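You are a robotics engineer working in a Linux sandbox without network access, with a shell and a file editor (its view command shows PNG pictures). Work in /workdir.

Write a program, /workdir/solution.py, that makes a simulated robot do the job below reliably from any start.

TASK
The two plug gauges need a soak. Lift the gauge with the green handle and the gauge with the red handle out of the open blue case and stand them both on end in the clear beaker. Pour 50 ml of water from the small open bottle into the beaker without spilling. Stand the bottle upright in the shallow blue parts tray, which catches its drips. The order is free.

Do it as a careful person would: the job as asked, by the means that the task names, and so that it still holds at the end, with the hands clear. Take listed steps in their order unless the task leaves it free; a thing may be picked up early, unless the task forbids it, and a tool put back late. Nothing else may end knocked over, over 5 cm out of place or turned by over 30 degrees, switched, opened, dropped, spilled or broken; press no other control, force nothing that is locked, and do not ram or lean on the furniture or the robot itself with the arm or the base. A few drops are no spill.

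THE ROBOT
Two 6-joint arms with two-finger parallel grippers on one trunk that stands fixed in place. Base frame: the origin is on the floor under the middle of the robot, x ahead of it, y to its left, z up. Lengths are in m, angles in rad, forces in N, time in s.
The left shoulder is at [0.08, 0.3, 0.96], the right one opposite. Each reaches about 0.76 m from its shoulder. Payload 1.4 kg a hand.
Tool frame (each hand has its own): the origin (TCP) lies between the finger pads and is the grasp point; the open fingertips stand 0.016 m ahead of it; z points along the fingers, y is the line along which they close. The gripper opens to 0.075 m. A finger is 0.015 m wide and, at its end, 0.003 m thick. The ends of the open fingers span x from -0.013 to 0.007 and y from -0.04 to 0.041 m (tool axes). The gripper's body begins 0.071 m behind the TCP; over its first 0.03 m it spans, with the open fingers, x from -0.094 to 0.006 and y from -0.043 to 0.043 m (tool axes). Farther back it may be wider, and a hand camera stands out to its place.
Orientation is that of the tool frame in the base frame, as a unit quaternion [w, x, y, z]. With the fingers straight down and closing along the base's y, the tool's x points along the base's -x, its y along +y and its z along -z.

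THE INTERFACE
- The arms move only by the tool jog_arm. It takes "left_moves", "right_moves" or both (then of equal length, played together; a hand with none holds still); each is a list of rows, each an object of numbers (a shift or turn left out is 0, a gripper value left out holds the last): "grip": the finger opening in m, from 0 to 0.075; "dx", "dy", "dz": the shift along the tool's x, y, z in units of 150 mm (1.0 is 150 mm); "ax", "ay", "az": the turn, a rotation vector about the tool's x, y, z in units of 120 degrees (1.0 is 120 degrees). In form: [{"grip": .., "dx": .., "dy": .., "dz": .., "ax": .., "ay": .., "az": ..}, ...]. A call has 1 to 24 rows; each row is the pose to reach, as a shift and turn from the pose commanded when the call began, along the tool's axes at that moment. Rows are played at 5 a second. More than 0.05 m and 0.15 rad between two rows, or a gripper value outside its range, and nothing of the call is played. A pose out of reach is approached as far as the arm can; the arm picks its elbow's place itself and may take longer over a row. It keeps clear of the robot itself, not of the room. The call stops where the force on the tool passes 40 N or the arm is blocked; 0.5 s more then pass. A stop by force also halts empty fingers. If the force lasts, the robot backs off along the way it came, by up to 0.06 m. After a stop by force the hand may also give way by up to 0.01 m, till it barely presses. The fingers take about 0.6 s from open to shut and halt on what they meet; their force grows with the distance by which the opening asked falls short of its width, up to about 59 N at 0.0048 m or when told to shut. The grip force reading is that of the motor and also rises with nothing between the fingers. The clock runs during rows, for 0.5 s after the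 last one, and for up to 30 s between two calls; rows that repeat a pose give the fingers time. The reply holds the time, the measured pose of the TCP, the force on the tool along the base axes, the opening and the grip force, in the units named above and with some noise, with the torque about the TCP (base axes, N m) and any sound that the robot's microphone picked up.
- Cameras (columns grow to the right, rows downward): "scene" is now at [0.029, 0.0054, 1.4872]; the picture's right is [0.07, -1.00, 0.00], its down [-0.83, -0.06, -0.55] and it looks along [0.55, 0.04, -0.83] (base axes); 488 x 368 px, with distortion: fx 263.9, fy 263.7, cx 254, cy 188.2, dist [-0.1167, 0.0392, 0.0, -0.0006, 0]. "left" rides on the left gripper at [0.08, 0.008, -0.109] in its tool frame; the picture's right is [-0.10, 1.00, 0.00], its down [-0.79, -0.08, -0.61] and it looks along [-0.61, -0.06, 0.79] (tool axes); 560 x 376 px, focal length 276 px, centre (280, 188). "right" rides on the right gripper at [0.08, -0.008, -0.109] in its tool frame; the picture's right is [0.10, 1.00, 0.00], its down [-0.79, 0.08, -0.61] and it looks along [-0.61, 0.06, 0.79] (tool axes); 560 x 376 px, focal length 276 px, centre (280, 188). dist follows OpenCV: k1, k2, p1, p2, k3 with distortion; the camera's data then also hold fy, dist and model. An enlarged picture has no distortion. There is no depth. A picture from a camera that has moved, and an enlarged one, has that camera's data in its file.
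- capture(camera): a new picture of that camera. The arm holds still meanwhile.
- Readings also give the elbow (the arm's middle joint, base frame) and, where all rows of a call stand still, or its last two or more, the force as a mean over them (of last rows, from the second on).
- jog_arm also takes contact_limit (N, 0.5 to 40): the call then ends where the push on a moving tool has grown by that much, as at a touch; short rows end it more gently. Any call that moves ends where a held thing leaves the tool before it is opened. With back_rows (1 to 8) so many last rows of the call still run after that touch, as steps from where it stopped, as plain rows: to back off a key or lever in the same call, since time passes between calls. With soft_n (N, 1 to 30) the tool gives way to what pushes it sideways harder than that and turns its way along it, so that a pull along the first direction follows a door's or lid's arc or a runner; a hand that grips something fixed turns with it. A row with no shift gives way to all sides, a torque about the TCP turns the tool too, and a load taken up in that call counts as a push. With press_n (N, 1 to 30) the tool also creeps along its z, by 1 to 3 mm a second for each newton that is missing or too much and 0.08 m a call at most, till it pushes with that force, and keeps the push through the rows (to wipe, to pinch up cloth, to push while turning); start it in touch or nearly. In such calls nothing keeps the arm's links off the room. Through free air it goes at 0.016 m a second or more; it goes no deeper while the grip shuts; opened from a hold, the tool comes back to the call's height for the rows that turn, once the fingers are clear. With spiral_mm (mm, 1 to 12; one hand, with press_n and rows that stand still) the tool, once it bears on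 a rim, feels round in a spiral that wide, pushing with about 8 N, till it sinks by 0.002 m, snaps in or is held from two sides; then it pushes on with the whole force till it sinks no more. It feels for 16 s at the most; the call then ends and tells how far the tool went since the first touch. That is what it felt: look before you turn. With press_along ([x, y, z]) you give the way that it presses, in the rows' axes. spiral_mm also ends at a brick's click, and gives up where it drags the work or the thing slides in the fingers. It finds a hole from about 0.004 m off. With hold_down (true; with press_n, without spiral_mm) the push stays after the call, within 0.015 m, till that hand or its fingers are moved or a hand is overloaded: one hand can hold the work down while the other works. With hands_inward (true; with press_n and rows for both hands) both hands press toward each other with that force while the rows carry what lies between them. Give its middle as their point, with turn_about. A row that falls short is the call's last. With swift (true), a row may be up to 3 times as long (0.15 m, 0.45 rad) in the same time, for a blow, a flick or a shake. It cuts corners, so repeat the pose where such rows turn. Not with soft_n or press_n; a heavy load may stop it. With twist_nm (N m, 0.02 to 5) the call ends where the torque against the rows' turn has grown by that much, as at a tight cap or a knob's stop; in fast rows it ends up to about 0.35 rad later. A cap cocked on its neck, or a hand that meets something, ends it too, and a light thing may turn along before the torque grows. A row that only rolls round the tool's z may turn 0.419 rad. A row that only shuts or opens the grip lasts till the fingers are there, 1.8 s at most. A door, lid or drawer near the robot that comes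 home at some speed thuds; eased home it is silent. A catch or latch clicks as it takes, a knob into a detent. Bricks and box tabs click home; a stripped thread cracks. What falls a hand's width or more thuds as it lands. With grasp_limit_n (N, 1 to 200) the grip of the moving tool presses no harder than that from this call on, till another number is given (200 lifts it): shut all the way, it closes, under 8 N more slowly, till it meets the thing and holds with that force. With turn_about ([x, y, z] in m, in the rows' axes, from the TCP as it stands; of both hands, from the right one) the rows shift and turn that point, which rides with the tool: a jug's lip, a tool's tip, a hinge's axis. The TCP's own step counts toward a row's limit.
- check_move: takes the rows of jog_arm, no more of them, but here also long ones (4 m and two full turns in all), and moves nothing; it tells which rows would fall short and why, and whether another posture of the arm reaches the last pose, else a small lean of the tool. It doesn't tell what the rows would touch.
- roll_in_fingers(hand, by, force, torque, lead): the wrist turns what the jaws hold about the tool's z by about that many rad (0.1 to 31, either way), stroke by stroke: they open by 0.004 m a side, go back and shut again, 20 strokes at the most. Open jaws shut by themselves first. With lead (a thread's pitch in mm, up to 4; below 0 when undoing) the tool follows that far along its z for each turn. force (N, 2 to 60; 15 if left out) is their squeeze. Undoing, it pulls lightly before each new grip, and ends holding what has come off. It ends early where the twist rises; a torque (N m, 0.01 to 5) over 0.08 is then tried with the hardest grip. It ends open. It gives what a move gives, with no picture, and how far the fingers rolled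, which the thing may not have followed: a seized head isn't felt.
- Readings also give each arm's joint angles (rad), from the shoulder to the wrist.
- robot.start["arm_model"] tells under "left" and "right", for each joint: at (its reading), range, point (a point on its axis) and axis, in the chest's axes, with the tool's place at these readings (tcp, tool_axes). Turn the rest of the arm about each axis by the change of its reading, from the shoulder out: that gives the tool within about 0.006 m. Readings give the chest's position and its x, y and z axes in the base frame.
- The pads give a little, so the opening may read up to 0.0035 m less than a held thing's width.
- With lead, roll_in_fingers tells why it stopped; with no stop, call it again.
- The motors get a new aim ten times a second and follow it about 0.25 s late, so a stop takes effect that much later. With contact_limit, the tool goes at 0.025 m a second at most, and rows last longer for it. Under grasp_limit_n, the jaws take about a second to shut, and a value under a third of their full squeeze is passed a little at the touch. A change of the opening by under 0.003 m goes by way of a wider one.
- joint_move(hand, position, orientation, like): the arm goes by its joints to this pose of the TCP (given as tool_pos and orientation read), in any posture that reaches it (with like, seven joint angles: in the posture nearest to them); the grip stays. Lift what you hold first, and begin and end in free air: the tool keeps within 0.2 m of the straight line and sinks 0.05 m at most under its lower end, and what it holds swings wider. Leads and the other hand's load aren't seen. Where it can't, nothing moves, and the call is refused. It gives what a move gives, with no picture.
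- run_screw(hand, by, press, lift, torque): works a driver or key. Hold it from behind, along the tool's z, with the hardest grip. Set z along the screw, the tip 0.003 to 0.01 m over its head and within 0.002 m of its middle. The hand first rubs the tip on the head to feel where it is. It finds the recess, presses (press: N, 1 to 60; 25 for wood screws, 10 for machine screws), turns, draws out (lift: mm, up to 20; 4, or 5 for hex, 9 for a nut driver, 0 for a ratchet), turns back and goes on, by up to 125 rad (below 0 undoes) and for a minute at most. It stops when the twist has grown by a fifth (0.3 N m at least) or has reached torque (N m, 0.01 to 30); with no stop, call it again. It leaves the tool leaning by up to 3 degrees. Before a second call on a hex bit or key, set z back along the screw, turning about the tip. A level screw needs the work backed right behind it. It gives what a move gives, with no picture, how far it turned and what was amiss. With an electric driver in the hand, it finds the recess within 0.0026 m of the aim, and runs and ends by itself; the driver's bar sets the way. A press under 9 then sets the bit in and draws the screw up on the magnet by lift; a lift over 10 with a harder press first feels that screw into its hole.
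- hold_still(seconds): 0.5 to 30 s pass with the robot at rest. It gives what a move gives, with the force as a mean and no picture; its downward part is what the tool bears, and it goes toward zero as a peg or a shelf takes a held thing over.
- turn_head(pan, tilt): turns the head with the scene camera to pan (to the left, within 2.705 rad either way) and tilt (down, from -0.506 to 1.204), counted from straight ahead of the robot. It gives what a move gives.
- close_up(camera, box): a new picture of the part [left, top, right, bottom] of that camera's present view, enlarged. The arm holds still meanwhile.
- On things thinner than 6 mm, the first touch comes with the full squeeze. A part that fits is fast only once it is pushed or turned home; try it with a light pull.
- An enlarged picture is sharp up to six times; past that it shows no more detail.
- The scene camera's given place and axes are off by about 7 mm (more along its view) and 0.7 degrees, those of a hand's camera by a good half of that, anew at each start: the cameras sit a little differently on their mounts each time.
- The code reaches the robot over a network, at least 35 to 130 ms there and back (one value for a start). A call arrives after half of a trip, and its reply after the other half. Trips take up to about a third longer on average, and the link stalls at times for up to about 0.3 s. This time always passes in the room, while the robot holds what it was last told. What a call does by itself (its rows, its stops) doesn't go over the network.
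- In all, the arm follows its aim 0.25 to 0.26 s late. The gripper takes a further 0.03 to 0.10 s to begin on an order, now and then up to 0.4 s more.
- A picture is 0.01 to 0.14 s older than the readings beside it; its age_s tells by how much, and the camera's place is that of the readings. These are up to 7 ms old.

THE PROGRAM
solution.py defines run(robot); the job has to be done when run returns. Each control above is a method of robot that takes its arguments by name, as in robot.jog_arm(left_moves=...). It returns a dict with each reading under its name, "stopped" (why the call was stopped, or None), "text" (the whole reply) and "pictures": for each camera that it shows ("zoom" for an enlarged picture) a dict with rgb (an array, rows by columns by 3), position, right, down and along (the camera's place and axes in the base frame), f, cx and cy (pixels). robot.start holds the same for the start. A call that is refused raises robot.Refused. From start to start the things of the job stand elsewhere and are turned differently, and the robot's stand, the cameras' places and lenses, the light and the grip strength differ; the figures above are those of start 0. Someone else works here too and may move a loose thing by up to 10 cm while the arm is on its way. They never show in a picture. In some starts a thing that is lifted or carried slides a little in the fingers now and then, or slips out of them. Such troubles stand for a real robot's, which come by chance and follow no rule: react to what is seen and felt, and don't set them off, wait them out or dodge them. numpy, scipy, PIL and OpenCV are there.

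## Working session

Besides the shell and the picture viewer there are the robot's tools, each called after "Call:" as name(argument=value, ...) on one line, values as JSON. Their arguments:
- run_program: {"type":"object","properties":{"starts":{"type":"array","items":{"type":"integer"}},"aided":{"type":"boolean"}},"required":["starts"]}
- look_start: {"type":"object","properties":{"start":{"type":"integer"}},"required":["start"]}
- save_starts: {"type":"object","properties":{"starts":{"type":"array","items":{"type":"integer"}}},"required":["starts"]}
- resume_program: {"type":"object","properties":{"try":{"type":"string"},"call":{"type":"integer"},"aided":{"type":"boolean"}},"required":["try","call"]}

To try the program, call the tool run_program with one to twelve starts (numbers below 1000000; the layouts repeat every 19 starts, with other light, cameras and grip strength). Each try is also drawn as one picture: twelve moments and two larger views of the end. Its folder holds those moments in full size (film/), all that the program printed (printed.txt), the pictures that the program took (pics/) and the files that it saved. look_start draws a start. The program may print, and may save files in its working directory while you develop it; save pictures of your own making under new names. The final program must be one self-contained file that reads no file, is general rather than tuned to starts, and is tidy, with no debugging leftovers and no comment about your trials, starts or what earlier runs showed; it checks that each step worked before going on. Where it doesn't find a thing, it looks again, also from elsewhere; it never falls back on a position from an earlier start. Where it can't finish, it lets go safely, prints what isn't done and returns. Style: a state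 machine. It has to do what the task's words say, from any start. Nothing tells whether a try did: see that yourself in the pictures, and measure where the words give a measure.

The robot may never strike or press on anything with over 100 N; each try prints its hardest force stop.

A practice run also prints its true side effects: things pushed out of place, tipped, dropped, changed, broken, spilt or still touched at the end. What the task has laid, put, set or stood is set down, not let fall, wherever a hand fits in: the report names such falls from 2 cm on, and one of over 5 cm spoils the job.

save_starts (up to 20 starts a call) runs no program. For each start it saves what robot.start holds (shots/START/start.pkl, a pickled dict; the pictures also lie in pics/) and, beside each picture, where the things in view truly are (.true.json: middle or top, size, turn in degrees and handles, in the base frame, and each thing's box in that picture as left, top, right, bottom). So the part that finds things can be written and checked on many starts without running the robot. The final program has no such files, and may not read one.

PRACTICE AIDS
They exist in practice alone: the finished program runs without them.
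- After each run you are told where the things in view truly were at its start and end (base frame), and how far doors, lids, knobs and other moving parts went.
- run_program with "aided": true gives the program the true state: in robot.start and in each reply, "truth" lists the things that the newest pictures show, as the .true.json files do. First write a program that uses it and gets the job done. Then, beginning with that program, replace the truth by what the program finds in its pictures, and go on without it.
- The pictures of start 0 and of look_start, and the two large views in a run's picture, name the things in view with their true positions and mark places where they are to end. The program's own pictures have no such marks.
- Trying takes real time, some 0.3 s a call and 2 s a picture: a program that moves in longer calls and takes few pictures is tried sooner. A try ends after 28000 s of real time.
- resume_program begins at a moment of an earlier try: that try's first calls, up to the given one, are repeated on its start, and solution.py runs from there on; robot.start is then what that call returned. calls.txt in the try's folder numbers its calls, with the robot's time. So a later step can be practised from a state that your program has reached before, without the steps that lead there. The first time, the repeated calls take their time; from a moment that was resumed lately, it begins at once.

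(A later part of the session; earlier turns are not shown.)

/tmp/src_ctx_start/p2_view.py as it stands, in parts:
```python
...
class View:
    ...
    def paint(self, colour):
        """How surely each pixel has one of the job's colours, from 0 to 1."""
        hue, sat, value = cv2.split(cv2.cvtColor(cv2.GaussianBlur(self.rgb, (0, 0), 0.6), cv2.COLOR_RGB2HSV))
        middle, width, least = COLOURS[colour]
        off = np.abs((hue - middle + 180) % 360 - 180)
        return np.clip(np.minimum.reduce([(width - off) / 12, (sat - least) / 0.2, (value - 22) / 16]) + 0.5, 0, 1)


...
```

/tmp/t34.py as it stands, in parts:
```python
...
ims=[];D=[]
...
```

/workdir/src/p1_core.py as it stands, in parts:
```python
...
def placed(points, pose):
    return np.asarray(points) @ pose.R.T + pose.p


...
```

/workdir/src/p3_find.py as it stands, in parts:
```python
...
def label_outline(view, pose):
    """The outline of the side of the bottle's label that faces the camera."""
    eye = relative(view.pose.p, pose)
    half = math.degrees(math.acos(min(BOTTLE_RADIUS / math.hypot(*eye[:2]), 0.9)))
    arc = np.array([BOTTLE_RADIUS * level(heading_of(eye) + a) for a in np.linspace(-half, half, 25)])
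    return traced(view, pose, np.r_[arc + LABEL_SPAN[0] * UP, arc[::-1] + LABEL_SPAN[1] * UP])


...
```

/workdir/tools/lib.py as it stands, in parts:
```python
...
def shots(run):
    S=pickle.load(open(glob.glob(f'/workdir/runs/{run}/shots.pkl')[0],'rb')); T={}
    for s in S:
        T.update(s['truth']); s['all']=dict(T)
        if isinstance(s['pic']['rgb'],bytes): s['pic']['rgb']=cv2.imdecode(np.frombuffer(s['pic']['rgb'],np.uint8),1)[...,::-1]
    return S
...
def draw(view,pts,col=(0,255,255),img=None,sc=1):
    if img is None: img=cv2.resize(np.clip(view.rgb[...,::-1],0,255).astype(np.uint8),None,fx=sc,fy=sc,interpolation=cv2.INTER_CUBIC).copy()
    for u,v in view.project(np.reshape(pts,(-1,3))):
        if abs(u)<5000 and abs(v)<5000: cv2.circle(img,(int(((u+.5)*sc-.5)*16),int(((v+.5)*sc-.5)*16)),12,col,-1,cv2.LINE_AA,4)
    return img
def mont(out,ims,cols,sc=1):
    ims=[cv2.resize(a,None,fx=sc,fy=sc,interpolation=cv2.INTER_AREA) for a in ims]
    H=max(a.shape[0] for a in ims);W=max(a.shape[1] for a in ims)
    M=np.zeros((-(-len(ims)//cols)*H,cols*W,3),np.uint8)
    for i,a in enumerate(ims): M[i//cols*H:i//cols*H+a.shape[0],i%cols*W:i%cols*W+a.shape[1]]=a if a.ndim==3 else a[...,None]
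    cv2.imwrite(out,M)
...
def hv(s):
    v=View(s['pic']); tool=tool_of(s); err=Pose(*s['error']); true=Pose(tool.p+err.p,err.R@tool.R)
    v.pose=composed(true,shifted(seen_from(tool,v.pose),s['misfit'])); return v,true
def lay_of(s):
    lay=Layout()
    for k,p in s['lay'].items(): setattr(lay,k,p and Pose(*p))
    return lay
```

Call:
run_program(starts=[4,10,2,7], aided=true)

```text
start 4: the program ran to its end; ended at 546 s after 463 calls; force stops 0; side effects: none; picture: runs/022_start4/film.png
truly, at the start (base frame, m): green plug gauge middle [0.591, -0.2, 0.89], turned 180.0 degrees; sample beaker middle [0.61, 0.029, 0.927], turned -43.0 degrees; red plug gauge middle [0.541, -0.2, 0.89], turned 180.0 degrees; small water bottle middle [0.615, 0.133, 0.95], turned -118.0 degrees; parts tray top [0.461, 0.14, 0.884], turned 84.0 degrees; blue parts tray middle [0.461, 0.14, 0.889], turned 84.0 degrees; gauge case catch middle [0.499, -0.178, 0.905], slid to 0.022 (shut 0.0, open 0.022); blue gauge case middle [0.569, -0.2, 0.894], turned -180.0 degrees; belt emergency stop middle [0.505, 0.54, 0.961], slid to 0.0 (shut 0.0, open 0.008); gauge case lid middle [0.656, -0.201, 0.971], turned to 105.0 degrees (shut 0.0, open 105.0); belt speed dial middle [0.595, 0.54, 0.946], turned to 0.0 degrees (shut -90.0, open 90.0); right lane switch middle [0.595, 0.635, 0.943], turned to 0.0 degrees (shut -45.0, open 45.0)
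truly, at the end (base frame, m): sample beaker middle [0.61, 0.029, 0.927], turned -43.0 degrees; red plug gauge middle [0.622, 0.041, 0.924], turned 104.0 degrees; small water bottle middle [0.462, 0.138, 0.954], turned -129.0 degrees; parts tray top [0.463, 0.139, 0.884], turned 84.0 degrees; belt emergency stop middle [0.505, 0.54, 0.961], slid to 0.0 (shut 0.0, open 0.008); water bottle cap middle [0.5, 0.4, 0.887], turned -180.0 degrees; belt speed dial middle [0.595, 0.54, 0.946], turned to 0.0 degrees (shut -90.0, open 90.0); right lane switch middle [0.595, 0.635, 0.943], turned to 0.0 degrees (shut -45.0, open 45.0); gauge case catch middle [0.5, -0.178, 0.905], slid to 0.022 (shut 0.0, open 0.022)
truly, parts that move: gauge case catch slides from 0 (shut) to 22 (open) mm: 22 at the start, 22 to 22 on the way, 22 at the end; belt emergency stop slides from 0 (shut) to 8 (open) mm: 0 at the start, 0 to 0 on the way, 0 at the end; gauge case lid turns from 0 (shut) to 105 (open) degrees: 105 at the start, 105 to 105 on the way, 105 at the end; belt speed dial turns from -90 (shut) to 90 (open) degrees: 0 at the start, 0 to 0 on the way, 0 at the end; right lane switch turns from -45 (shut) to 45 (open) degrees: 0 at the start, 0 to 0 on the way, 0 at the end; left lane switch turns from -45 (shut) to 45 (open) degrees: 0 at the start, 0 to 0 on the way, 0 at the end
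Setback in 'stand the green gauge': the right arm stopped short: stopped in row 2 (right hand): the held thing left the tool; the commanded pose is now the measured one
Setback in 'stand the green gauge': the head does not see the gauge over the beaker
54 ml are in the beaker. The job is done.

start 10: the program ran to its end; ended at 586 s after 471 calls; force stops 0; side effects: none; picture: runs/022_start10/film.png
truly, at the start (base frame, m): green plug gauge middle [0.591, -0.1, 0.89], turned 180.0 degrees; sample beaker middle [0.574, 0.095, 0.927], turned -62.0 degrees; red plug gauge middle [0.541, -0.1, 0.89], turned 180.0 degrees; small water bottle middle [0.575, 0.377, 0.95], turned 160.0 degrees; parts tray top [0.465, 0.241, 0.884], turned 176.0 degrees; blue parts tray middle [0.465, 0.241, 0.889], turned 176.0 degrees; water bottle cap middle [0.5, 0.5, 0.887], turned -180.0 degrees; gauge case catch middle [0.499, -0.078, 0.905], slid to 0.022 (shut 0.0, open 0.022); blue gauge case middle [0.569, -0.1, 0.894], turned -180.0 degrees; belt emergency stop middle [0.505, 0.64, 0.961], slid to 0.0 (shut 0.0, open 0.008); gauge case lid middle [0.656, -0.101, 0.971], turned to 105.0 degrees (shut 0.0, open 105.0); belt speed dial middle [0.595, 0.64, 0.946], turned to 0.0 degrees (shut -90.0, open 90.0)
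truly, at the end (base frame, m): green plug gauge middle [0.578, 0.088, 0.924], turned 51.0 degrees; sample beaker middle [0.579, 0.097, 0.927], turned -61.0 degrees; red plug gauge middle [0.589, 0.111, 0.924], turned 113.0 degrees; small water bottle middle [0.48, 0.231, 0.954], turned 104.0 degrees; parts tray top [0.468, 0.241, 0.884], turned 176.0 degrees; water bottle cap middle [0.5, 0.5, 0.887], turned -180.0 degrees; blue parts tray middle [0.468, 0.241, 0.889], turned 176.0 degrees; belt speed dial middle [0.595, 0.64, 0.946], turned to 0.0 degrees (shut -90.0, open 90.0)
truly, parts that move: gauge case catch slides from 0 (shut) to 22 (open) mm: 22 at the start, 22 to 22 on the way, 22 at the end; belt emergency stop slides from 0 (shut) to 8 (open) mm: 0 at the start, 0 to 0 on the way, 0 at the end; gauge case lid turns from 0 (shut) to 105 (open) degrees: 105 at the start, 105 to 105 on the way, 105 at the end; belt speed dial turns from -90 (shut) to 90 (open) degrees: 0 at the start, 0 to 0 on the way, 0 at the end; right lane switch turns from -45 (shut) to 45 (open) degrees: 0 at the start, 0 to 0 on the way, 0 at the end
Setback in 'stand the red gauge': the beaker has been moved
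Setback in 'stand the red gauge': the gauge does not come to rest over its spot
Setback in 'stand the green gauge': the right arm stopped short: stopped in row 11 (right hand): the held thing left the tool; the commanded pose is now the measured one
Setback in 'stand the green gauge': the gauge slipped out of the fingers
Setback in 'look round': the right arm stopped short: stopped in row 1 (right hand): the held thing left the tool; the commanded pose is now the measured one
50 ml are in the beaker. The job is done.

start 2: the program ran to its end; ended at 406 s after 305 calls; force stops 0; side effects: none; picture: runs/022_start2/film.png
truly, at the start (base frame, m): green plug gauge middle [0.541, -0.15, 0.89], turned 180.0 degrees; sample beaker middle [0.474, 0.017, 0.927], turned 145.0 degrees; red plug gauge middle [0.491, -0.15, 0.89], turned 180.0 degrees; small water bottle middle [0.596, 0.241, 0.95], turned -150.0 degrees; parts tray top [0.436, 0.249, 0.884], turned 21.0 degrees; blue parts tray middle [0.436, 0.249, 0.889], turned 21.0 degrees; water bottle cap middle [0.45, 0.45, 0.887], turned -180.0 degrees; gauge case catch middle [0.449, -0.128, 0.905], slid to 0.022 (shut 0.0, open 0.022); blue gauge case middle [0.519, -0.15, 0.894], turned -180.0 degrees; gauge case lid middle [0.606, -0.151, 0.971], turned to 105.0 degrees (shut 0.0, open 105.0); belt speed dial middle [0.545, 0.59, 0.946], turned to 0.0 degrees (shut -90.0, open 90.0)
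truly, at the end (base frame, m): green plug gauge middle [0.469, 0.016, 0.924], turned 102.0 degrees; sample beaker middle [0.474, 0.017, 0.927], turned 145.0 degrees; red plug gauge middle [0.485, 0.027, 0.924], turned 102.0 degrees; small water bottle middle [0.436, 0.234, 0.954], turned 167.0 degrees; parts tray top [0.439, 0.248, 0.884], turned 21.0 degrees; water bottle cap middle [0.45, 0.45, 0.887], turned -180.0 degrees; belt emergency stop middle [0.455, 0.59, 0.961], slid to 0.0 (shut 0.0, open 0.008); blue parts tray middle [0.439, 0.248, 0.889], turned 21.0 degrees; belt speed dial middle [0.545, 0.59, 0.946], turned to 0.0 degrees (shut -90.0, open 90.0); right lane switch middle [0.545, 0.685, 0.943], turned to 0.0 degrees (shut -45.0, open 45.0); gauge case catch middle [0.451, -0.127, 0.905], slid to 0.022 (shut 0.0, open 0.022)
truly, parts that move: gauge case catch slides from 0 (shut) to 22 (open) mm: 22 at the start, 22 to 22 on the way, 22 at the end; gauge case lid turns from 0 (shut) to 105 (open) degrees: 105 at the start, 104.9 to 105 on the way, 105 at the end; belt speed dial turns from -90 (shut) to 90 (open) degrees: 0 at the start, 0 to 0 on the way, 0 at the end; belt emergency stop slides from 0 (shut) to 8 (open) mm: 0 at the start, 0 to 0 on the way, 0 at the end; right lane switch turns from -45 (shut) to 45 (open) degrees: 0 at the start, 0 to 0 on the way, 0 at the end; left lane switch turns from -45 (shut) to 45 (open) degrees: 0 at the start, 0 to 0 on the way, 0 at the end
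53 ml are in the beaker. The job is done.

start 7: the program ran to its end; ended at 499 s after 356 calls; force stops 0; side effects: none; picture: runs/022_start7/film.png
truly, at the start (base frame, m): green plug gauge middle [0.541, -0.15, 0.89], turned 180.0 degrees; sample beaker middle [0.514, 0.028, 0.927], turned -173.0 degrees; red plug gauge middle [0.491, -0.15, 0.89], turned 180.0 degrees; small water bottle middle [0.608, 0.267, 0.95], turned -166.0 degrees; parts tray top [0.435, 0.218, 0.884], turned 84.0 degrees; blue parts tray middle [0.435, 0.218, 0.889], turned 84.0 degrees; water bottle cap middle [0.45, 0.45, 0.887], turned -180.0 degrees; gauge case catch middle [0.449, -0.128, 0.905], slid to 0.022 (shut 0.0, open 0.022); blue gauge case middle [0.519, -0.15, 0.894], turned -180.0 degrees; gauge case lid middle [0.606, -0.151, 0.971], turned to 105.0 degrees (shut 0.0, open 105.0); belt speed dial middle [0.545, 0.59, 0.946], turned to 0.0 degrees (shut -90.0, open 90.0)
truly, at the end (base frame, m): green plug gauge middle [0.506, 0.036, 0.924], turned 130.0 degrees; sample beaker middle [0.514, 0.028, 0.927], turned -173.0 degrees; red plug gauge middle [0.519, 0.027, 0.918], turned 127.0 degrees; small water bottle middle [0.608, 0.267, 0.95], turned -166.0 degrees; parts tray top [0.435, 0.218, 0.884], turned 84.0 degrees; belt emergency stop middle [0.455, 0.59, 0.961], slid to 0.0 (shut 0.0, open 0.008); water bottle cap middle [0.45, 0.45, 0.887], turned -180.0 degrees; belt speed dial middle [0.545, 0.59, 0.946], turned to 0.0 degrees (shut -90.0, open 90.0); blue parts tray middle [0.435, 0.218, 0.889], turned 84.0 degrees; right lane switch middle [0.545, 0.685, 0.943], turned to 0.0 degrees (shut -45.0, open 45.0); gauge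 case catch middle [0.449, -0.126, 0.905], slid to 0.022 (shut 0.0, open 0.022)
truly, parts that move: gauge case catch slides from 0 (shut) to 22 (open) mm: 22 at the start, 22 to 22 on the way, 22 at the end; gauge case lid turns from 0 (shut) to 105 (open) degrees: 105 at the start, 105 to 105 on the way, 105 at the end; belt speed dial turns from -90 (shut) to 90 (open) degrees: 0 at the start, 0 to 0 on the way, 0 at the end; right lane switch turns from -45 (shut) to 45 (open) degrees: 0 at the start, 0 to 0 on the way, 0 at the end; belt emergency stop slides from 0 (shut) to 8 (open) mm: 0 at the start, 0 to 0 on the way, 0 at the end
Setback in 'pour': the bottle is not where it was
Setback in 'pour': the bottle is not where it was
Setback in 'pour': the bottle is not where it was
Setback in 'pour': the bottle is not where it was
Setback in 'pour': the bottle is not where it was
Setback in 'pour': the bottle is not where it was
Setback in 'stand the bottle': the bottle is not where it was
Setback in 'stand the bottle': the bottle is not where it was
Setback in 'stand the bottle': the bottle is not where it was
Setback in 'stand the bottle': the bottle is not where it was
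Setback in 'stand the bottle': the bottle is not where it was
Setback in 'stand the bottle': the bottle is not where it was
Setback in 'stand the green gauge': the head does not see the gauge over the beaker
0 ml are in the beaker. Not done: pour, stand the bottle.
```

```bash
cd /workdir; sed -n 1,32p runs/022_start7/log.txt | cut -c1-200; cat > /tmp/a6.py <<'E'
exec(open('/workdir/tools/lib.py').read())
S=shots('022_start7'); ims=[]
for i,s in enumerate(S[:20]):
    print(i,s['tag'],s['cam'],s['zoom'])
    if s['cam']=='left' and s['tag']=='grip_bottle':
        v,t=hv(s); b=lay_of(s).bottle
        ims+=[draw(v,placed(label_outline(v,b)[:,:3],b)),(v.paint('label')*255).astype(np.uint8)]
mont('/workdir/view/a.png',ims[:6],2)
E
python /tmp/a6.py
```

```text
[0 0s] == get_ready look round
[0 3s] set_gap left 0.0601 short [ 0.1 -0.4 -1.2] beaker [0.512  0.0278]
[1 4s] set_gap left 0.02 short [ 0.1 -0.6 -1.2] beaker [0.512  0.0278]
[2 4s] fit_fingertips [-0.6  2.1  1.6]
[2 9s] set_gap right 0.0598 short [-1.  -0.1 -0.4] beaker [0.512  0.0278]
[3 10s] set_gap right 0.0199 short [ 0.1 -0.4 -0.3] beaker [0.512  0.0278]
[4 10s] fit_fingertips [-2.8 -1.2 -3.7]
[4 10s] == survey look round
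[9 18s] fit_foot_ring [-0.1  1.1] 0.88 ml before 0.0
[9 18s] inspect_beaker ml 0.0 case [ 0.534 -0.148] tray [0.452 0.227] bottle [0.629 0.276] beaker [0.528 0.032]
[9 18s] == grip_bottle pour
[9 18s] plan_bottle_grip -32/24
[11 29s] fit_near_bottle None None
[11 29s] SETBACK the bottle is not where it was
[11 29s] == recover pour
[11 31s] == survey look round
[16 35s] fit_foot_ring [-0.1  1.1] 0.88 ml before 0.0
[16 35s] inspect_beaker ml 0.0 case [ 0.535 -0.148] tray [0.452 0.227] bottle [0.629 0.276] beaker [0.528 0.032]
[16 35s] == grip_bottle pour
[16 35s] plan_bottle_grip -32/24
[18 44s] fit_near_bottle None None
[18 44s] SETBACK the bottle is not where it was
[18 44s] == recover pour
[18 45s] == survey look round
[23 50s] fit_foot_ring [-0.1  1.1] 0.88 ml before 0.0
[23 50s] inspect_beaker ml 0.0 case [ 0.534 -0.148] tray [0.452 0.227] bottle [0.629 0.276] beaker [0.528 0.032]
[23 50s] == grip_bottle pour
[23 50s] plan_bottle_grip -32/24
[25 59s] fit_near_bottle None None
[25 59s] SETBACK the bottle is not where it was
[25 59s] == recover pour
[25 61s] == survey look round
0 get_ready left False
1 get_ready left False
2 get_ready right False
3 get_ready right False
4 survey scene False
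5 survey scene True
6 survey scene True
7 survey scene True
8 survey scene True
9 grip_bottle scene False
10 grip_bottle left False
11 survey scene False
12 survey scene True
13 survey scene True
14 survey scene True
15 survey scene True
16 grip_bottle scene False
17 grip_bottle left False
18 survey scene False
19 survey scene True
```

View /workdir/view/a.png

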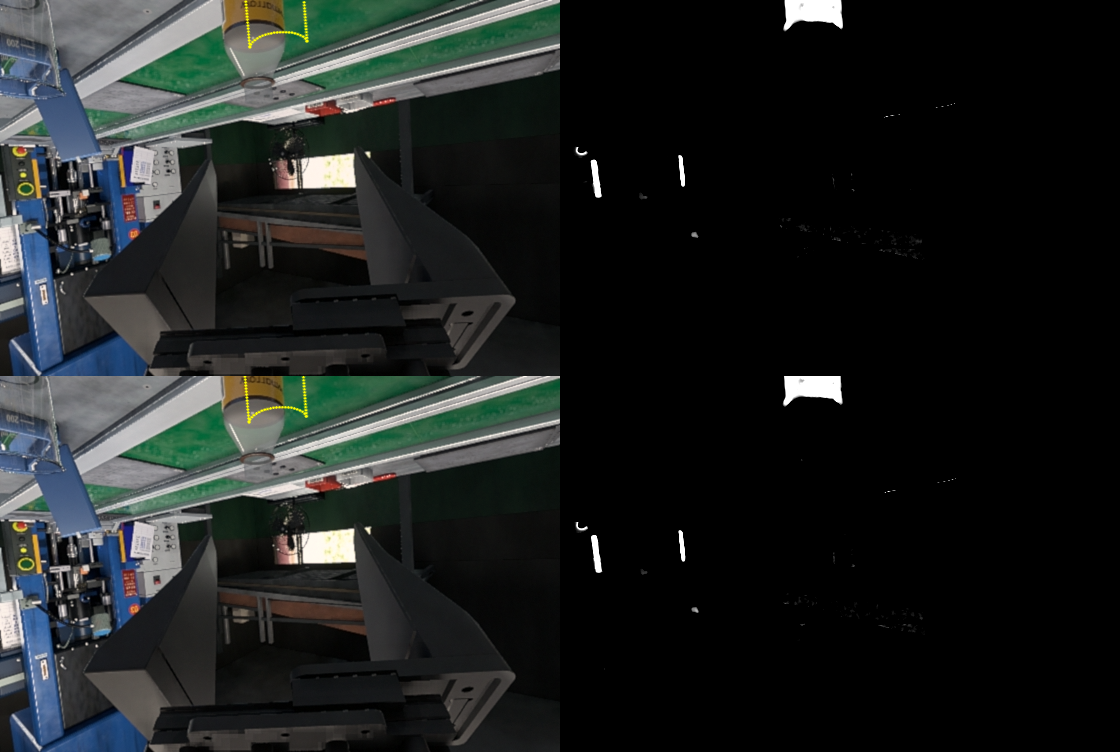

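```bash
cd /workdir && for k in 4 2 10; do echo "## $k"; awk '/== grip_bottle/{p=1} /== seek_gauge/{exit} p' runs/022_start$k/log.txt | cut -c1-190; done
```

```text
## 4
[9 18s] == grip_bottle pour
[9 18s] plan_bottle_grip -55/24
[11 28s] fit_near_bottle [  2.2 -26.8   1.5] [0.0175 0.019  0.9997]
[12 30s] fit_near_bottle [ -1.3 -18.8   3.5] [0.0006 0.0229 0.9997]
[13 32s] fit_near_bottle [ 1.5 -0.5  1.1] [0.0071 0.0332 0.9994]
[13 36s] squeeze left 0.0472 short [ 3.  -0.6  8.3]
[14 38s] fit_held_bottle [10.1 -2.   2.3] 0.0deg 0.59 est-true [  1.  -20.1   4.2] tilt 1.0 true tilt 3 z [0.902, 1.045] at [ -2.5 106.4]
[14 39s] == tip_bottle pour
[14 39s] plan_pour -100 60 [170.  132.2  94.4  76.7  50.8  41.3  33.3  48.5]
[16 42s] fit_held_bottle [ 0.6  0.  -1. ] 0.0deg 0.66 est-true [  3.6 -19.2   3.1] tilt 1.1 true tilt 2 z [0.992, 1.134] at [ 11.5 121.4]
[18 47s] fit_near_foot 1.00 el 48
[18 47s] learn_error left [ 0.3 15.5  0.3] [2.5 0.1 0. ] scene off [-1.5 18.4  0. ] held est-true None
[19 47s] fit_held_bottle [ 2.1 -1.  -4.6] 0.0deg 0.66 est-true [ 3.2 -0.   0.7] tilt 57.6 true tilt 55 z [0.959, 1.083] at [  7.5 100.4]
[20 52s] == pour pour
[21 52s] fit_foot_ring [-1.1  1.1] 1.00 ml before 0.0 tilt 72.9
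[22 52s] fit_held_bottle [ 1.2 -0.5 -4.4] 0.0deg 0.56 est-true [ 3.3 -0.5  1.4] tilt 72.9 true tilt 70 z [0.967, 1.063] at [ 5.5 76.4]
[23 56s] fit_foot_ring [-1.1  1.2] 1.00 ml before 0.0 tilt 74.4
[24 56s] fit_held_bottle [ 2.7 -0.4 -4.8] 0.0deg 0.64 est-true [3.6 0.  1.2] tilt 74.4 true tilt 72 z [0.978, 1.07] at [ 5.5 76.4]
[25 60s] fit_foot_ring [-1.1  1.2] 0.99 ml before -0.0 tilt 76.2
[26 60s] fit_held_bottle [ 2.7 -0.9 -4.5] 0.0deg 0.62 est-true [ 3.7 -0.4  0.1] tilt 76.2 true tilt 74 z [0.981, 1.07] at [ 5.5 77.4]
[27 65s] fit_foot_ring [-1.1  1.2] 1.00 ml before -0.0 tilt 78.4
[28 65s] fit_held_bottle [ 2.6 -1.  -4.6] 0.0deg 0.62 est-true [3.3 0.4 0.2] tilt 78.4 true tilt 76 z [0.984, 1.068] at [ 5.5 76.4]
[29 69s] fit_foot_ring [-1.1  1.2] 1.00 ml before 0.0 tilt 80.4
[30 69s] fit_held_bottle [ 2.5 -1.  -4.5] 0.0deg 0.62 est-true [ 3.5 -0.5 -0.4] tilt 80.4 true tilt 78 z [0.985, 1.064] at [ 4.5 77.4]
[31 74s] fit_foot_ring [-1.1  1.2] 1.00 ml before 0.0 tilt 82.6
[32 74s] fit_held_bottle [ 2.6 -0.8 -4.7] 0.0deg 0.66 est-true [ 3.7  0.3 -0.2] tilt 82.6 true tilt 80 z [0.986, 1.061] at [ 4.5 76.4]
[33 78s] fit_foot_ring [-1.1  1.2] 1.00 ml before 0.0 tilt 84.5
[34 78s] fit_held_bottle [ 2.8 -0.8 -4.9] 0.0deg 0.62 est-true [ 3.  -0.2 -0.1] tilt 84.5 true tilt 82 z [0.99, 1.061] at [ 4.5 77.4]
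[35 83s] fit_foot_ring [-1.1  1.2] 0.91 ml before -0.2 tilt 86.5
[36 83s] fit_held_bottle [ 2.6 -0.6 -4.8] 0.0deg 0.60 est-true [ 3.4 -0.1  0.4] tilt 86.5 true tilt 84 z [0.993, 1.059] at [ 4.5 76.4]
[37 87s] fit_foot_ring [-1.1  1.1] 0.74 ml before 0.5 tilt 88.3
[38 87s] fit_held_bottle [ 2.7 -1.  -4.8] 0.0deg 0.60 est-true [3.6 0.3 0.3] tilt 88.3 true tilt 86 z [0.996, 1.058] at [ 4.5 76.4]
[39 92s] fit_foot_ring [0.9 1. ] 0.47 ml before 0.4 tilt 90.7
[40 94s] fit_foot_ring [1.2 1. ] 0.44 ml before 20.2 tilt 90.6
[41 97s] fit_foot_ring [1.5 1.2] 0.45 ml before 22.7 tilt 90.6
[42 100s] fit_foot_ring [1.6 1.3] 0.46 ml before 26.6 tilt 90.5
[43 100s] fit_held_bottle [ 2.6 -0.7 -4.6] 0.0deg 0.62 est-true [3.9 0.5 0.3] tilt 90.5 true tilt 88 z [1.001, 1.057] at [ 3.5 75.4]
[44 104s] fit_foot_ring [2.2 1.2] 0.45 ml before 27.5 tilt 92.4
[45 107s] fit_foot_ring [2.4 1.2] 0.47 ml before 33.6 tilt 92.3
[46 110s] fit_foot_ring [2.2 1.1] 0.45 ml before 35.8 tilt 92.3
[47 112s] fit_foot_ring [2.2 1. ] 0.42 ml before 33.3 tilt 92.3
[48 112s] fit_held_bottle [ 2.5 -0.8 -4.2] 0.0deg 0.60 est-true [4.  0.1 0.3] tilt 92.3 true tilt 90 z [1.013, 1.065] at [ 4.5 75.4]
[49 117s] fit_foot_ring [2.5 0.5] 0.26 ml before 32.9 tilt 94.1
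[50 120s] fit_foot_ring [3.4 0.9] 0.30 ml before 35.6 tilt 94.1
[51 122s] fit_foot_ring [3.  0.6] 0.30 ml before 45.5 tilt 94.1
[52 125s] fit_foot_ring [3.7 1.1] 0.36 ml before 40.9 tilt 94.1
[53 128s] fit_foot_ring [3.7 1.1] 0.35 ml before 48.0 tilt 94.1
[54 128s] fit_held_bottle [ 2.6 -0.5 -4.3] 0.0deg 0.62 est-true [4.2 0.7 0.4] tilt 94.1 true tilt 91 z [1.018, 1.072] at [ 4.5 73.4]
[55 132s] fit_foot_ring [4.4 1.8] 0.31 ml before 47.8 tilt 94.6
[56 135s] fit_foot_ring [4.6 1.8] 0.34 ml before 55.5 tilt 94.6
[56 135s] == right_bottle pour
[56 140s] == survey pour
[60 148s] fit_foot_ring [4.2 1.3] 0.91 ml before 57.3 tilt 1.2
[60 148s] inspect_beaker ml 54.0 case [ 0.576 -0.18 ] tray [0.459 0.157] bottle None beaker [0.61  0.046]
[60 148s] == stand_bottle stand the bottle
[61 153s] fit_held_bottle [ 0.6 -1.8 -0.8] 0.0deg 0.57 est-true [ 1.3 -5.3  2.4] tilt 0.3 true tilt 3 z [1.002, 1.145] at [-155.5  115.4]
[63 155s] fit_held_bottle [ 0.2 -1.7 -0.7] 0.0deg 0.64 est-true [ 1.  -6.3  2.5] tilt 0.3 true tilt 3 z [0.916, 1.058] at [-153.5  115.4]
[64 163s] lower_till_touch True at [0.4635 0.1509 0.9778] lag 0.4 pressing [ 2.4 -2.   8.6] steps [ 3.3  2.9  3.1  0.4 -0.   0.1]
[65 165s] set_gap left 0.0753 short [ 2.6 -1.5  9.1] beaker [0.6115 0.0276]
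[65 167s] == survey stand the bottle
[68 173s] fit_standing_bottle [0.4629 0.154 ] 0.23
[70 173s] fit_standing_bottle [0.4629 0.154 ] 0.23
[72 173s] fit_standing_bottle [0.4633 0.1565] 0.24
[75 180s] fit_standing_bottle [0.4671 0.1527] 0.23
[77 181s] fit_standing_bottle [0.4586 0.1572] 0.25
[81 190s] inspect_beaker ml 54.0 case [ 0.576 -0.18 ] tray [0.462 0.156] bottle [0.469 0.137] beaker [0.61  0.046]
## 2
[9 19s] == grip_bottle pour
[9 19s] plan_bottle_grip -7/33
[11 29s] fit_near_bottle [22.8  1.6 10.4] [-0.0191 -0.0059  0.9998]
[12 33s] fit_near_bottle [ 3.1  5.4 20.6] [-0.104  -0.0004  0.9946]
[13 35s] fit_near_bottle [ 1.6  0.1 -1.9] [-0.0731 -0.0202  0.9971]
[13 39s] squeeze left 0.0473 short [ 2.   0.2 -0.6]
[14 41s] fit_held_bottle [4.6 1.1 1.8] 0.0deg 0.57 est-true [ 3.   3.9 13.7] tilt 1.6 true tilt 2 z [0.908, 1.05] at [119.6 220.9]
[14 42s] == tip_bottle pour
[14 42s] plan_pour -110 45 [170.  132.2  94.4  78.3  47.5  38.6  38.4  50.9]
[16 46s] fit_held_bottle [ 1.2  1.1 -1.3] 0.0deg 0.64 est-true [ 2.1 -0.9  9.7] tilt 1.4 true tilt 3 z [0.987, 1.13] at [33.6 98.9]
[18 53s] fit_near_foot 0.93 el 55
[18 53s] learn_error left [  3.6  -0.6 -10.4] [2.7 2.8 0. ] scene off [-1.3 -5.7  0. ] held est-true None
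[19 53s] fit_held_bottle [ 1.4  1.8 -1.4] 0.0deg 0.57 est-true [ 5.9 -2.4 -0.3] tilt 56.8 true tilt 54 z [0.95, 1.078] at [24.6 84.9]
[20 59s] == pour pour
[21 59s] fit_foot_ring [-0.6 -0.4] 0.99 ml before 0.0 tilt 72.8
[22 59s] fit_held_bottle [ 1.8  2.1 -1.5] 0.0deg 0.60 est-true [ 3.8 -3.6 -0.9] tilt 72.8 true tilt 71 z [0.964, 1.061] at [22.6 75.9]
[23 64s] fit_foot_ring [-0.6 -0.4] 0.99 ml before 0.0 tilt 74.9
[24 64s] fit_held_bottle [ 1.7  2.2 -1.3] 0.0deg 0.61 est-true [ 3.1 -3.5 -1.8] tilt 74.9 true tilt 73 z [0.965, 1.058] at [23.6 76.9]
[25 69s] fit_foot_ring [-0.6 -0.4] 0.99 ml before -0.0 tilt 76.8
[26 69s] fit_held_bottle [ 1.8  2.1 -1.5] 0.0deg 0.60 est-true [ 3.1 -4.  -1.7] tilt 76.8 true tilt 75 z [0.969, 1.059] at [23.6 76.9]
[27 73s] fit_foot_ring [-0.6 -0.4] 0.99 ml before -0.0 tilt 78.5
[28 73s] fit_held_bottle [ 1.9  2.1 -1.6] 0.0deg 0.60 est-true [ 2.9 -2.8 -1.9] tilt 78.5 true tilt 77 z [0.973, 1.058] at [23.6 75.9]
[29 78s] fit_foot_ring [-0.6 -0.4] 0.99 ml before -0.0 tilt 80.5
[30 78s] fit_held_bottle [ 2.2  2.1 -1.7] 0.0deg 0.57 est-true [ 2.2 -3.3 -1.8] tilt 80.5 true tilt 79 z [0.979, 1.06] at [24.6 74.9]
[31 83s] fit_foot_ring [-0.6 -0.4] 0.99 ml before -0.0 tilt 82.9
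[32 83s] fit_held_bottle [ 1.8  2.  -1.5] 0.0deg 0.57 est-true [ 2.  -2.9 -2.5] tilt 82.9 true tilt 81 z [0.983, 1.059] at [23.6 74.9]
[33 87s] fit_foot_ring [-0.6 -0.4] 0.99 ml before -0.0 tilt 84.6
[34 87s] fit_held_bottle [ 1.9  1.9 -1.8] 0.0deg 0.60 est-true [ 1.8 -2.7 -2.1] tilt 84.6 true tilt 83 z [0.988, 1.06] at [23.6 74.9]
[35 92s] fit_foot_ring [-0.6 -0.4] 0.99 ml before 0.0 tilt 86.8
[36 92s] fit_held_bottle [ 2.   2.1 -1.5] 0.0deg 0.57 est-true [ 1.6 -3.  -2.5] tilt 86.8 true tilt 85 z [0.993, 1.06] at [24.6 73.9]
[37 97s] fit_foot_ring [ 0.9 -0.3] 0.90 ml before -0.0 tilt 88.8
[38 100s] fit_foot_ring [ 0.8 -0.3] 0.83 ml before 23.3 tilt 88.8
[39 103s] fit_foot_ring [ 0.8 -0.4] 0.96 ml before 20.8 tilt 88.8
[40 103s] fit_held_bottle [ 2.   2.1 -1.3] 0.0deg 0.55 est-true [ 0.9 -2.1 -2.5] tilt 88.8 true tilt 87 z [0.999, 1.061] at [24.6 72.9]
[41 108s] fit_foot_ring [ 1.9 -0.4] 0.89 ml before 21.6 tilt 91.0
[42 111s] fit_foot_ring [ 2.  -0.2] 0.93 ml before 37.8 tilt 91.0
[43 111s] fit_held_bottle [ 1.7  2.3 -1.6] 0.0deg 0.56 est-true [ 0.7 -2.7 -2.8] tilt 91.0 true tilt 89 z [1.006, 1.062] at [24.6 72.9]
[44 115s] fit_foot_ring [2.1 0.3] 0.69 ml before 39.2 tilt 92.3
[45 115s] fit_held_bottle [ 1.8  1.8 -1.4] 0.0deg 0.56 est-true [ 0.5 -2.  -2.6] tilt 92.3 true tilt 91 z [1.009, 1.066] at [24.6 72.9]
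[46 120s] fit_foot_ring [ 2.9 -0.4] 0.83 ml before 39.8 tilt 93.4
[47 123s] fit_foot_ring [ 3.  -0.3] 0.93 ml before 52.4 tilt 93.4
[47 123s] == right_bottle pour
[47 129s] == survey pour
[51 137s] fit_foot_ring [ 3.  -0.4] 0.97 ml before 53.2 tilt 0.5
[51 137s] inspect_beaker ml 53.3 case [ 0.522 -0.155] tray [0.435 0.24 ] bottle None beaker [0.471 0.012]
[51 137s] == stand_bottle stand the bottle
[52 142s] fit_held_bottle [ 0.9  0.5 -0.1] 0.0deg 0.57 est-true [ 5.5  4.  -0.6] tilt 0.5 true tilt 5 z [0.999, 1.144] at [-43.4 224.9]
[54 144s] fit_held_bottle [ 0.8  0.5 -0.1] 0.0deg 0.56 est-true [ 5.5  3.5 -0.9] tilt 0.4 true tilt 6 z [0.916, 1.062] at [-42.4 224.9]
[55 154s] lower_till_touch True at [0.4394 0.2348 0.9705] lag 1.0 pressing [ 1.4 -2.5 10.3] steps [ 3.6  2.5  3.2  2.1  0.4 -0.1 -0. ]
[56 155s] set_gap left 0.0749 short [ 0.9 -2.9  7.3] beaker [0.4724 0.0181]
[56 157s] == survey stand the bottle
[59 163s] fit_standing_bottle [0.4376 0.227 ] 0.50
[61 163s] inspect_beaker ml 53.3 case [ 0.522 -0.155] tray [0.439 0.24 ] bottle [0.438 0.227] beaker [0.471 0.012]
## 10
[9 18s] == grip_bottle pour
[9 18s] plan_bottle_grip 7/24
[10 27s] likeness 0.73
[11 27s] fit_near_bottle [10.4 12.5 17.5] [-0.0268 -0.0144  0.9995]
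[12 30s] fit_near_bottle [-10.   13.5  25.1] [-0.1346 -0.0217  0.9907]
[13 32s] fit_near_bottle [3.3 1.  0.5] [-0.1254 -0.0115  0.992 ]
[13 36s] squeeze left 0.0471 short [1.  0.2 4.5]
[14 37s] fit_held_bottle [12.2 -0.4  4.8] 0.0deg 0.64 est-true [-2.7  9.2 17.8] tilt 1.7 true tilt 3 z [0.906, 1.049] at [ -5.9 283.8]
[14 39s] == tip_bottle pour
[14 39s] plan_pour -100 45 [170.  132.2  94.4  74.4  50.   40.2  31.6  35.9]
[16 44s] fit_held_bottle [ 0.3 -0.6 -0.1] 0.0deg 0.72 est-true [-5.4  3.3 12.6] tilt 0.6 true tilt 5 z [0.99, 1.135] at [23.1 97.8]
[18 50s] fit_near_foot 1.00 el 51
[18 50s] learn_error left [  6.4  -3.2 -14.5] [2.4 4.4 0. ] scene off [ 2.9 -9.2  0. ] held est-true None
[19 50s] fit_held_bottle [ 1.8  0.7 -3.5] 0.0deg 0.82 est-true [ 2.5  0.2 -0.7] tilt 57.2 true tilt 53 z [0.932, 1.062] at [13.1 82.8]
[20 54s] == pour pour
[21 54s] fit_foot_ring [-1.   0.1] 0.95 ml before 0.0 tilt 72.7
[22 54s] fit_held_bottle [ 1.7  0.3 -2.2] 0.0deg 0.76 est-true [-0.3 -0.4 -1.9] tilt 72.7 true tilt 69 z [0.962, 1.069] at [12.1 77.8]
[23 58s] fit_foot_ring [-1.   0.1] 0.95 ml before 0.0 tilt 74.8
[24 58s] fit_held_bottle [ 1.8  0.5 -3. ] 0.0deg 0.78 est-true [-0.5  0.2 -2.1] tilt 74.8 true tilt 72 z [0.964, 1.066] at [12.1 75.8]
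[25 63s] fit_foot_ring [-1.   0.1] 0.95 ml before -0.1 tilt 76.8
[26 63s] fit_held_bottle [ 1.6  0.5 -2.4] 0.0deg 0.78 est-true [-0.5  0.  -2.1] tilt 76.8 true tilt 74 z [0.969, 1.068] at [13.1 75.8]
[27 67s] fit_foot_ring [-1.   0.1] 0.94 ml before -0.0 tilt 78.9
[28 67s] fit_held_bottle [ 1.8  0.6 -3. ] 0.0deg 0.79 est-true [-0.5  0.4 -2.6] tilt 78.9 true tilt 76 z [0.969, 1.063] at [13.1 75.8]
[29 71s] fit_foot_ring [-1.   0.1] 0.95 ml before -0.0 tilt 80.5
[30 71s] fit_held_bottle [ 1.8  0.6 -2.9] 0.0deg 0.76 est-true [-1.1  0.6 -2.9] tilt 80.5 true tilt 78 z [0.972, 1.063] at [13.1 75.8]
[31 76s] fit_foot_ring [-1.   0.1] 0.95 ml before -0.0 tilt 82.5
[32 76s] fit_held_bottle [ 1.9  0.4 -2.9] 0.0deg 0.76 est-true [-1.8  0.3 -3.1] tilt 82.5 true tilt 79 z [0.977, 1.064] at [14.1 75.8]
[33 80s] fit_foot_ring [-1.   0.1] 0.95 ml before -0.0 tilt 84.6
[34 80s] fit_held_bottle [ 1.6  0.3 -2.4] 0.0deg 0.78 est-true [-1.3  0.5 -2.9] tilt 84.6 true tilt 82 z [0.98, 1.061] at [13.1 74.8]
[35 84s] fit_foot_ring [-1.   0.1] 0.94 ml before -0.0 tilt 86.3
[36 84s] fit_held_bottle [ 1.7  0.2 -2.5] 0.0deg 0.74 est-true [-2.2  0.1 -3.4] tilt 86.3 true tilt 83 z [0.984, 1.062] at [14.1 74.8]
[37 89s] fit_foot_ring [-0.4  0.2] 0.94 ml before -0.1 tilt 88.3
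[38 92s] fit_foot_ring [0.6 0.1] 0.81 ml before 6.5 tilt 88.3
[39 94s] fit_foot_ring [-0.   0.1] 0.91 ml before 17.0 tilt 88.4
[40 97s] fit_foot_ring [-0.   0.1] 0.93 ml before 10.0 tilt 88.4
[41 97s] fit_held_bottle [ 1.5  0.6 -2.6] 0.0deg 0.81 est-true [-1.8  0.  -3.7] tilt 88.4 true tilt 85 z [0.986, 1.059] at [14.1 74.8]
[42 102s] fit_foot_ring [1.  0.1] 0.89 ml before 10.0 tilt 90.4
[43 104s] fit_foot_ring [1.  0.2] 0.90 ml before 20.7 tilt 90.4
[44 104s] fit_held_bottle [ 1.8  0.3 -2.3] 0.0deg 0.78 est-true [-2.1  1.2 -3.2] tilt 90.4 true tilt 87 z [0.993, 1.062] at [15.1 72.8]
[45 108s] fit_foot_ring [2.2 0.7] 0.57 ml before 21.1 tilt 92.5
[46 111s] fit_foot_ring [2.5 0.5] 0.88 ml before 34.4 tilt 92.5
[47 114s] fit_foot_ring [2.6 0.4] 0.90 ml before 37.6 tilt 92.5
[48 114s] fit_held_bottle [ 1.7  0.5 -2.6] 0.0deg 0.78 est-true [-3.   1.2 -3.7] tilt 92.5 true tilt 90 z [0.998, 1.061] at [15.1 71.8]
[49 118s] fit_foot_ring [3.3 0.5] 0.82 ml before 38.1 tilt 93.9
[50 121s] fit_foot_ring [3.5 0.6] 0.82 ml before 46.5 tilt 93.9
[51 124s] fit_foot_ring [3.5 0.5] 0.82 ml before 48.3 tilt 93.9
[52 124s] fit_held_bottle [ 1.9  0.5 -2.8] 0.0deg 0.78 est-true [-3.2  1.1 -3.6] tilt 93.9 true tilt 91 z [1.001, 1.065] at [16.1 71.8]
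[53 128s] fit_foot_ring [3.7 0.7] 0.81 ml before 47.9 tilt 94.2
[54 131s] fit_foot_ring [3.8 0.7] 0.86 ml before 51.1 tilt 94.1
[54 131s] == right_bottle pour
[54 137s] == survey pour
[58 144s] fit_foot_ring [3.6 0.5] 0.96 ml before 51.5 tilt 0.8
[58 144s] inspect_beaker ml 50.3 case [ 0.576 -0.106] tray [0.473 0.232] bottle None beaker [0.578 0.084]
[58 144s] == stand_bottle stand the bottle
[59 148s] fit_held_bottle [ 0.7  1.1 -1.1] 0.0deg 0.55 est-true [-1.   4.7 -1.9] tilt 0.6 true tilt 7 z [1.004, 1.15] at [-101.9  146.8]
[61 150s] fit_held_bottle [ 0.6  0.  -0.6] 0.0deg 0.69 est-true [-1.5  3.8 -1.7] tilt 0.7 true tilt 7 z [0.916, 1.062] at [-101.9  146.8]
[62 158s] lower_till_touch True at [0.4787 0.2298 0.9778] lag -1.3 pressing [2.5 0.9 5.7] steps [ 4.2  1.7  3.6  1.3  0.3 -0.1]
[63 159s] set_gap left 0.0748 short [2.7 0.8 2.4] beaker [0.5749 0.0932]
[63 161s] == survey stand the bottle
[66 167s] fit_standing_bottle [0.4882 0.2235] 0.42
[68 167s] inspect_beaker ml 50.3 case [ 0.575 -0.106] tray [0.477 0.232] bottle [0.488 0.224] beaker [0.578 0.084]
```

```bash
cd /workdir && cat > /tmp/a7.py <<'E'
exec(open('/workdir/tools/lib.py').read())
S=shots('022_start4'); ims=[S[i]['pic']['rgb'][...,::-1] for i in (20,36,38,41,48,52,55,58)]
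S=shots('022_start2'); ims+=[S[i]['pic']['rgb'][...,::-1] for i in (43,)]
mont('/workdir/view/a.png',ims,3)
ims=[]
for k in (4,2,10):
    S=shots(f'022_start{k}'); ims+=[s['pic']['rgb'][::-1,::-1,::-1] for s in S if s['tag']=='side']
if ims: mont('/workdir/view/b.png',ims,2)
E
python /tmp/a7.py; grep -h "side" runs/022*/log.txt
```

```text
[209 566s] side left 0.37805288324100444
[117 386s] side left 72.83952701036209
[212 529s] side right 0.2089304754162989
[176 480s] side left 69.53952801472937
```

View /workdir/view/a.png

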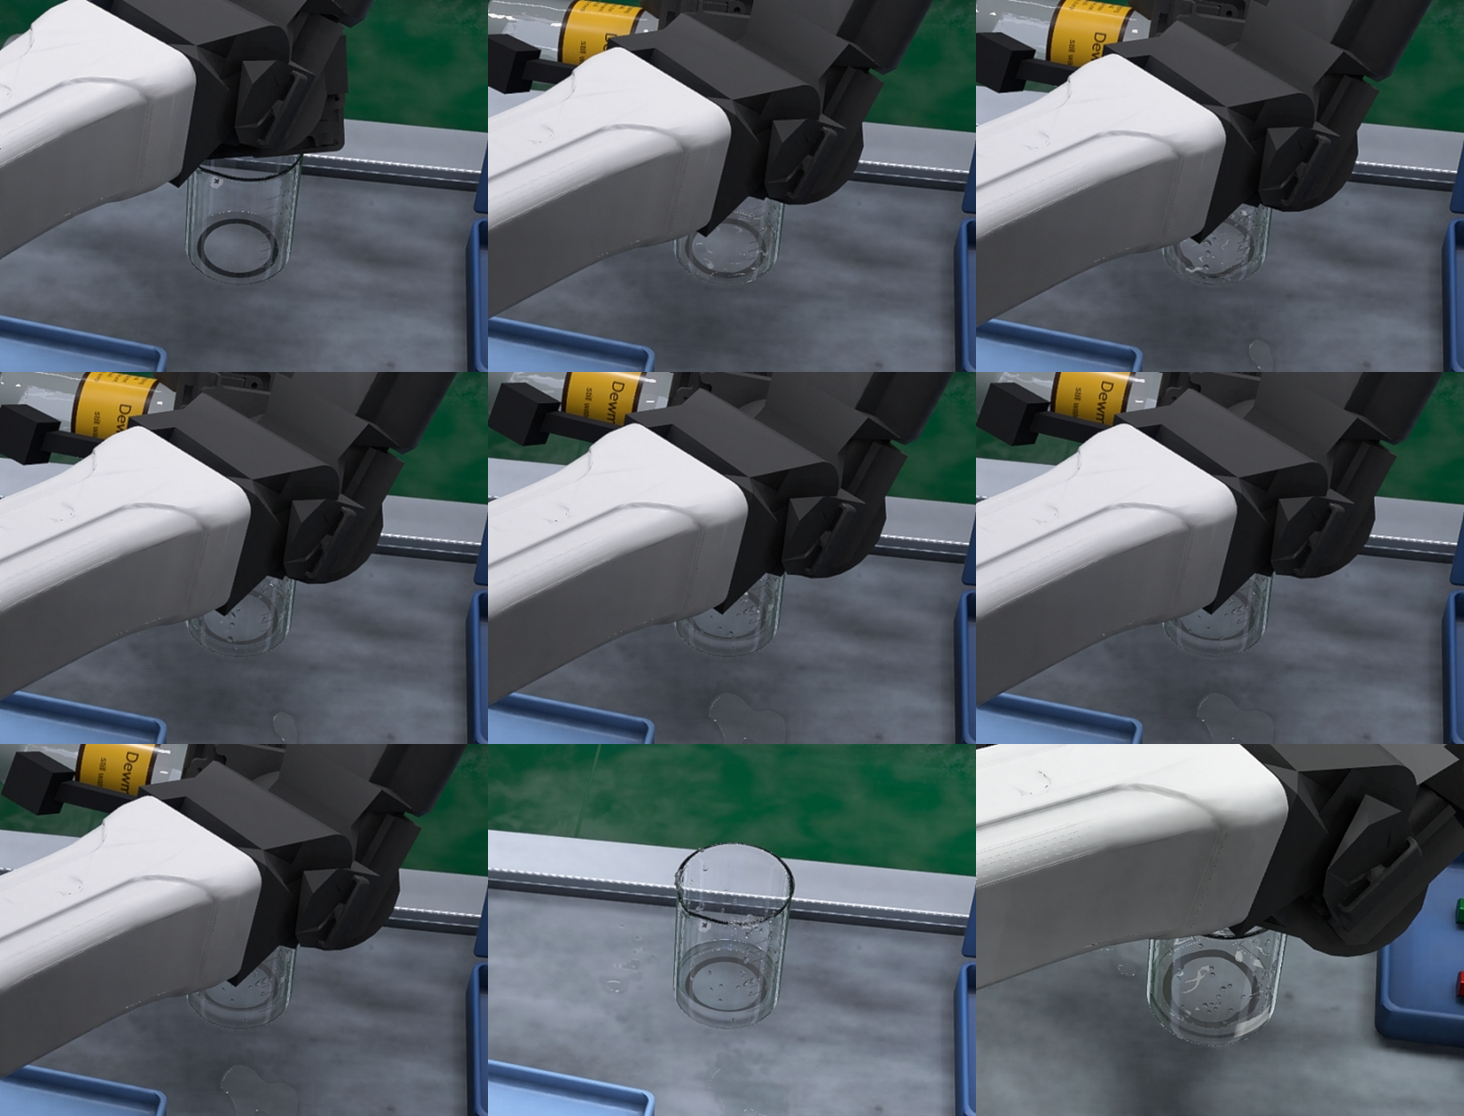

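View /workdir/view/b.png

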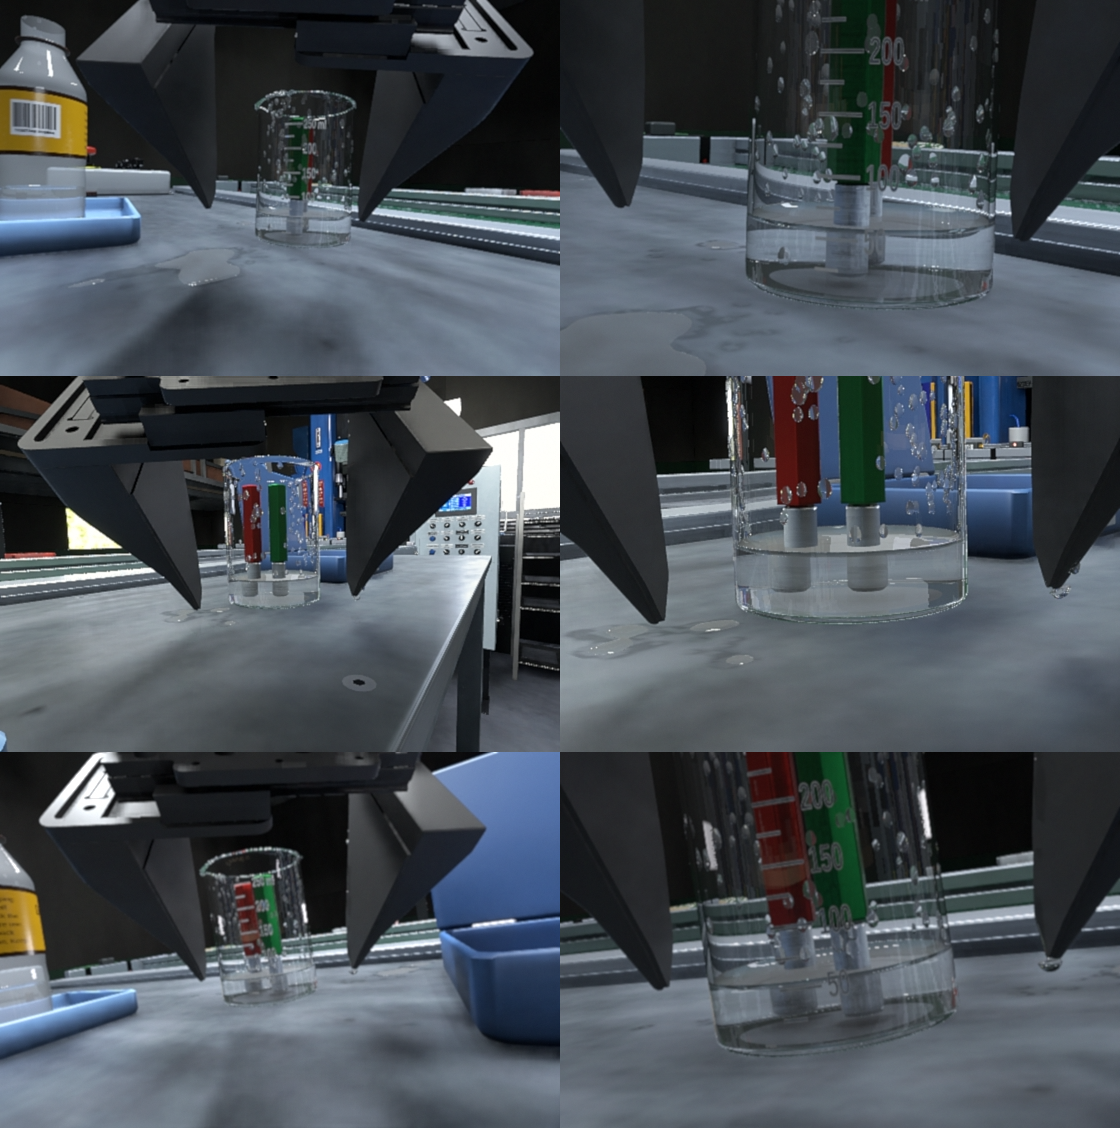

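```bash
cd /workdir && cat > /tmp/a8.py <<'E'
exec(open('/workdir/tools/lib.py').read())
S=shots('022_start4'); ims=[S[i]['pic']['rgb'][...,::-1] for i in (35,37,42,47)]
S=shots('022_start2'); ims+=[S[i]['pic']['rgb'][...,::-1] for i in (39,44)]
mont('/workdir/view/a.png',ims,2,1.3)
S=shots('022_start4'); a=S[211] if len(S)>211 else None
sd=[s for s in S if s['tag']=='side']; S2=shots('022_start10'); sd2=[s for s in S2 if s['tag']=='side']
mont('/workdir/view/b.png',[cv2.resize(np.clip(s['pic']['rgb'][::-1,::-1,::-1][80:340,170:460]*1.6,0,255).astype(np.uint8),None,fx=2.6,fy=2.6,interpolation=cv2.INTER_CUBIC) for s in (sd[1],sd2[1])],2)
E
python /tmp/a8.py; ls runs/022_start4 runs/022_start4/film
```

```text
runs/022_start4:
calls.txt
film
film.png
log.txt
pics
printed.txt
shots.pkl
solution.py

runs/022_start4/film:
00_0s.png
01_58s.png
02_110s.png
03_180s.png
04_266s.png
05_303s.png
06_387s.png
07_405s.png
08_449s.png
09_488s.png
10_512s.png
11_546s.png
```

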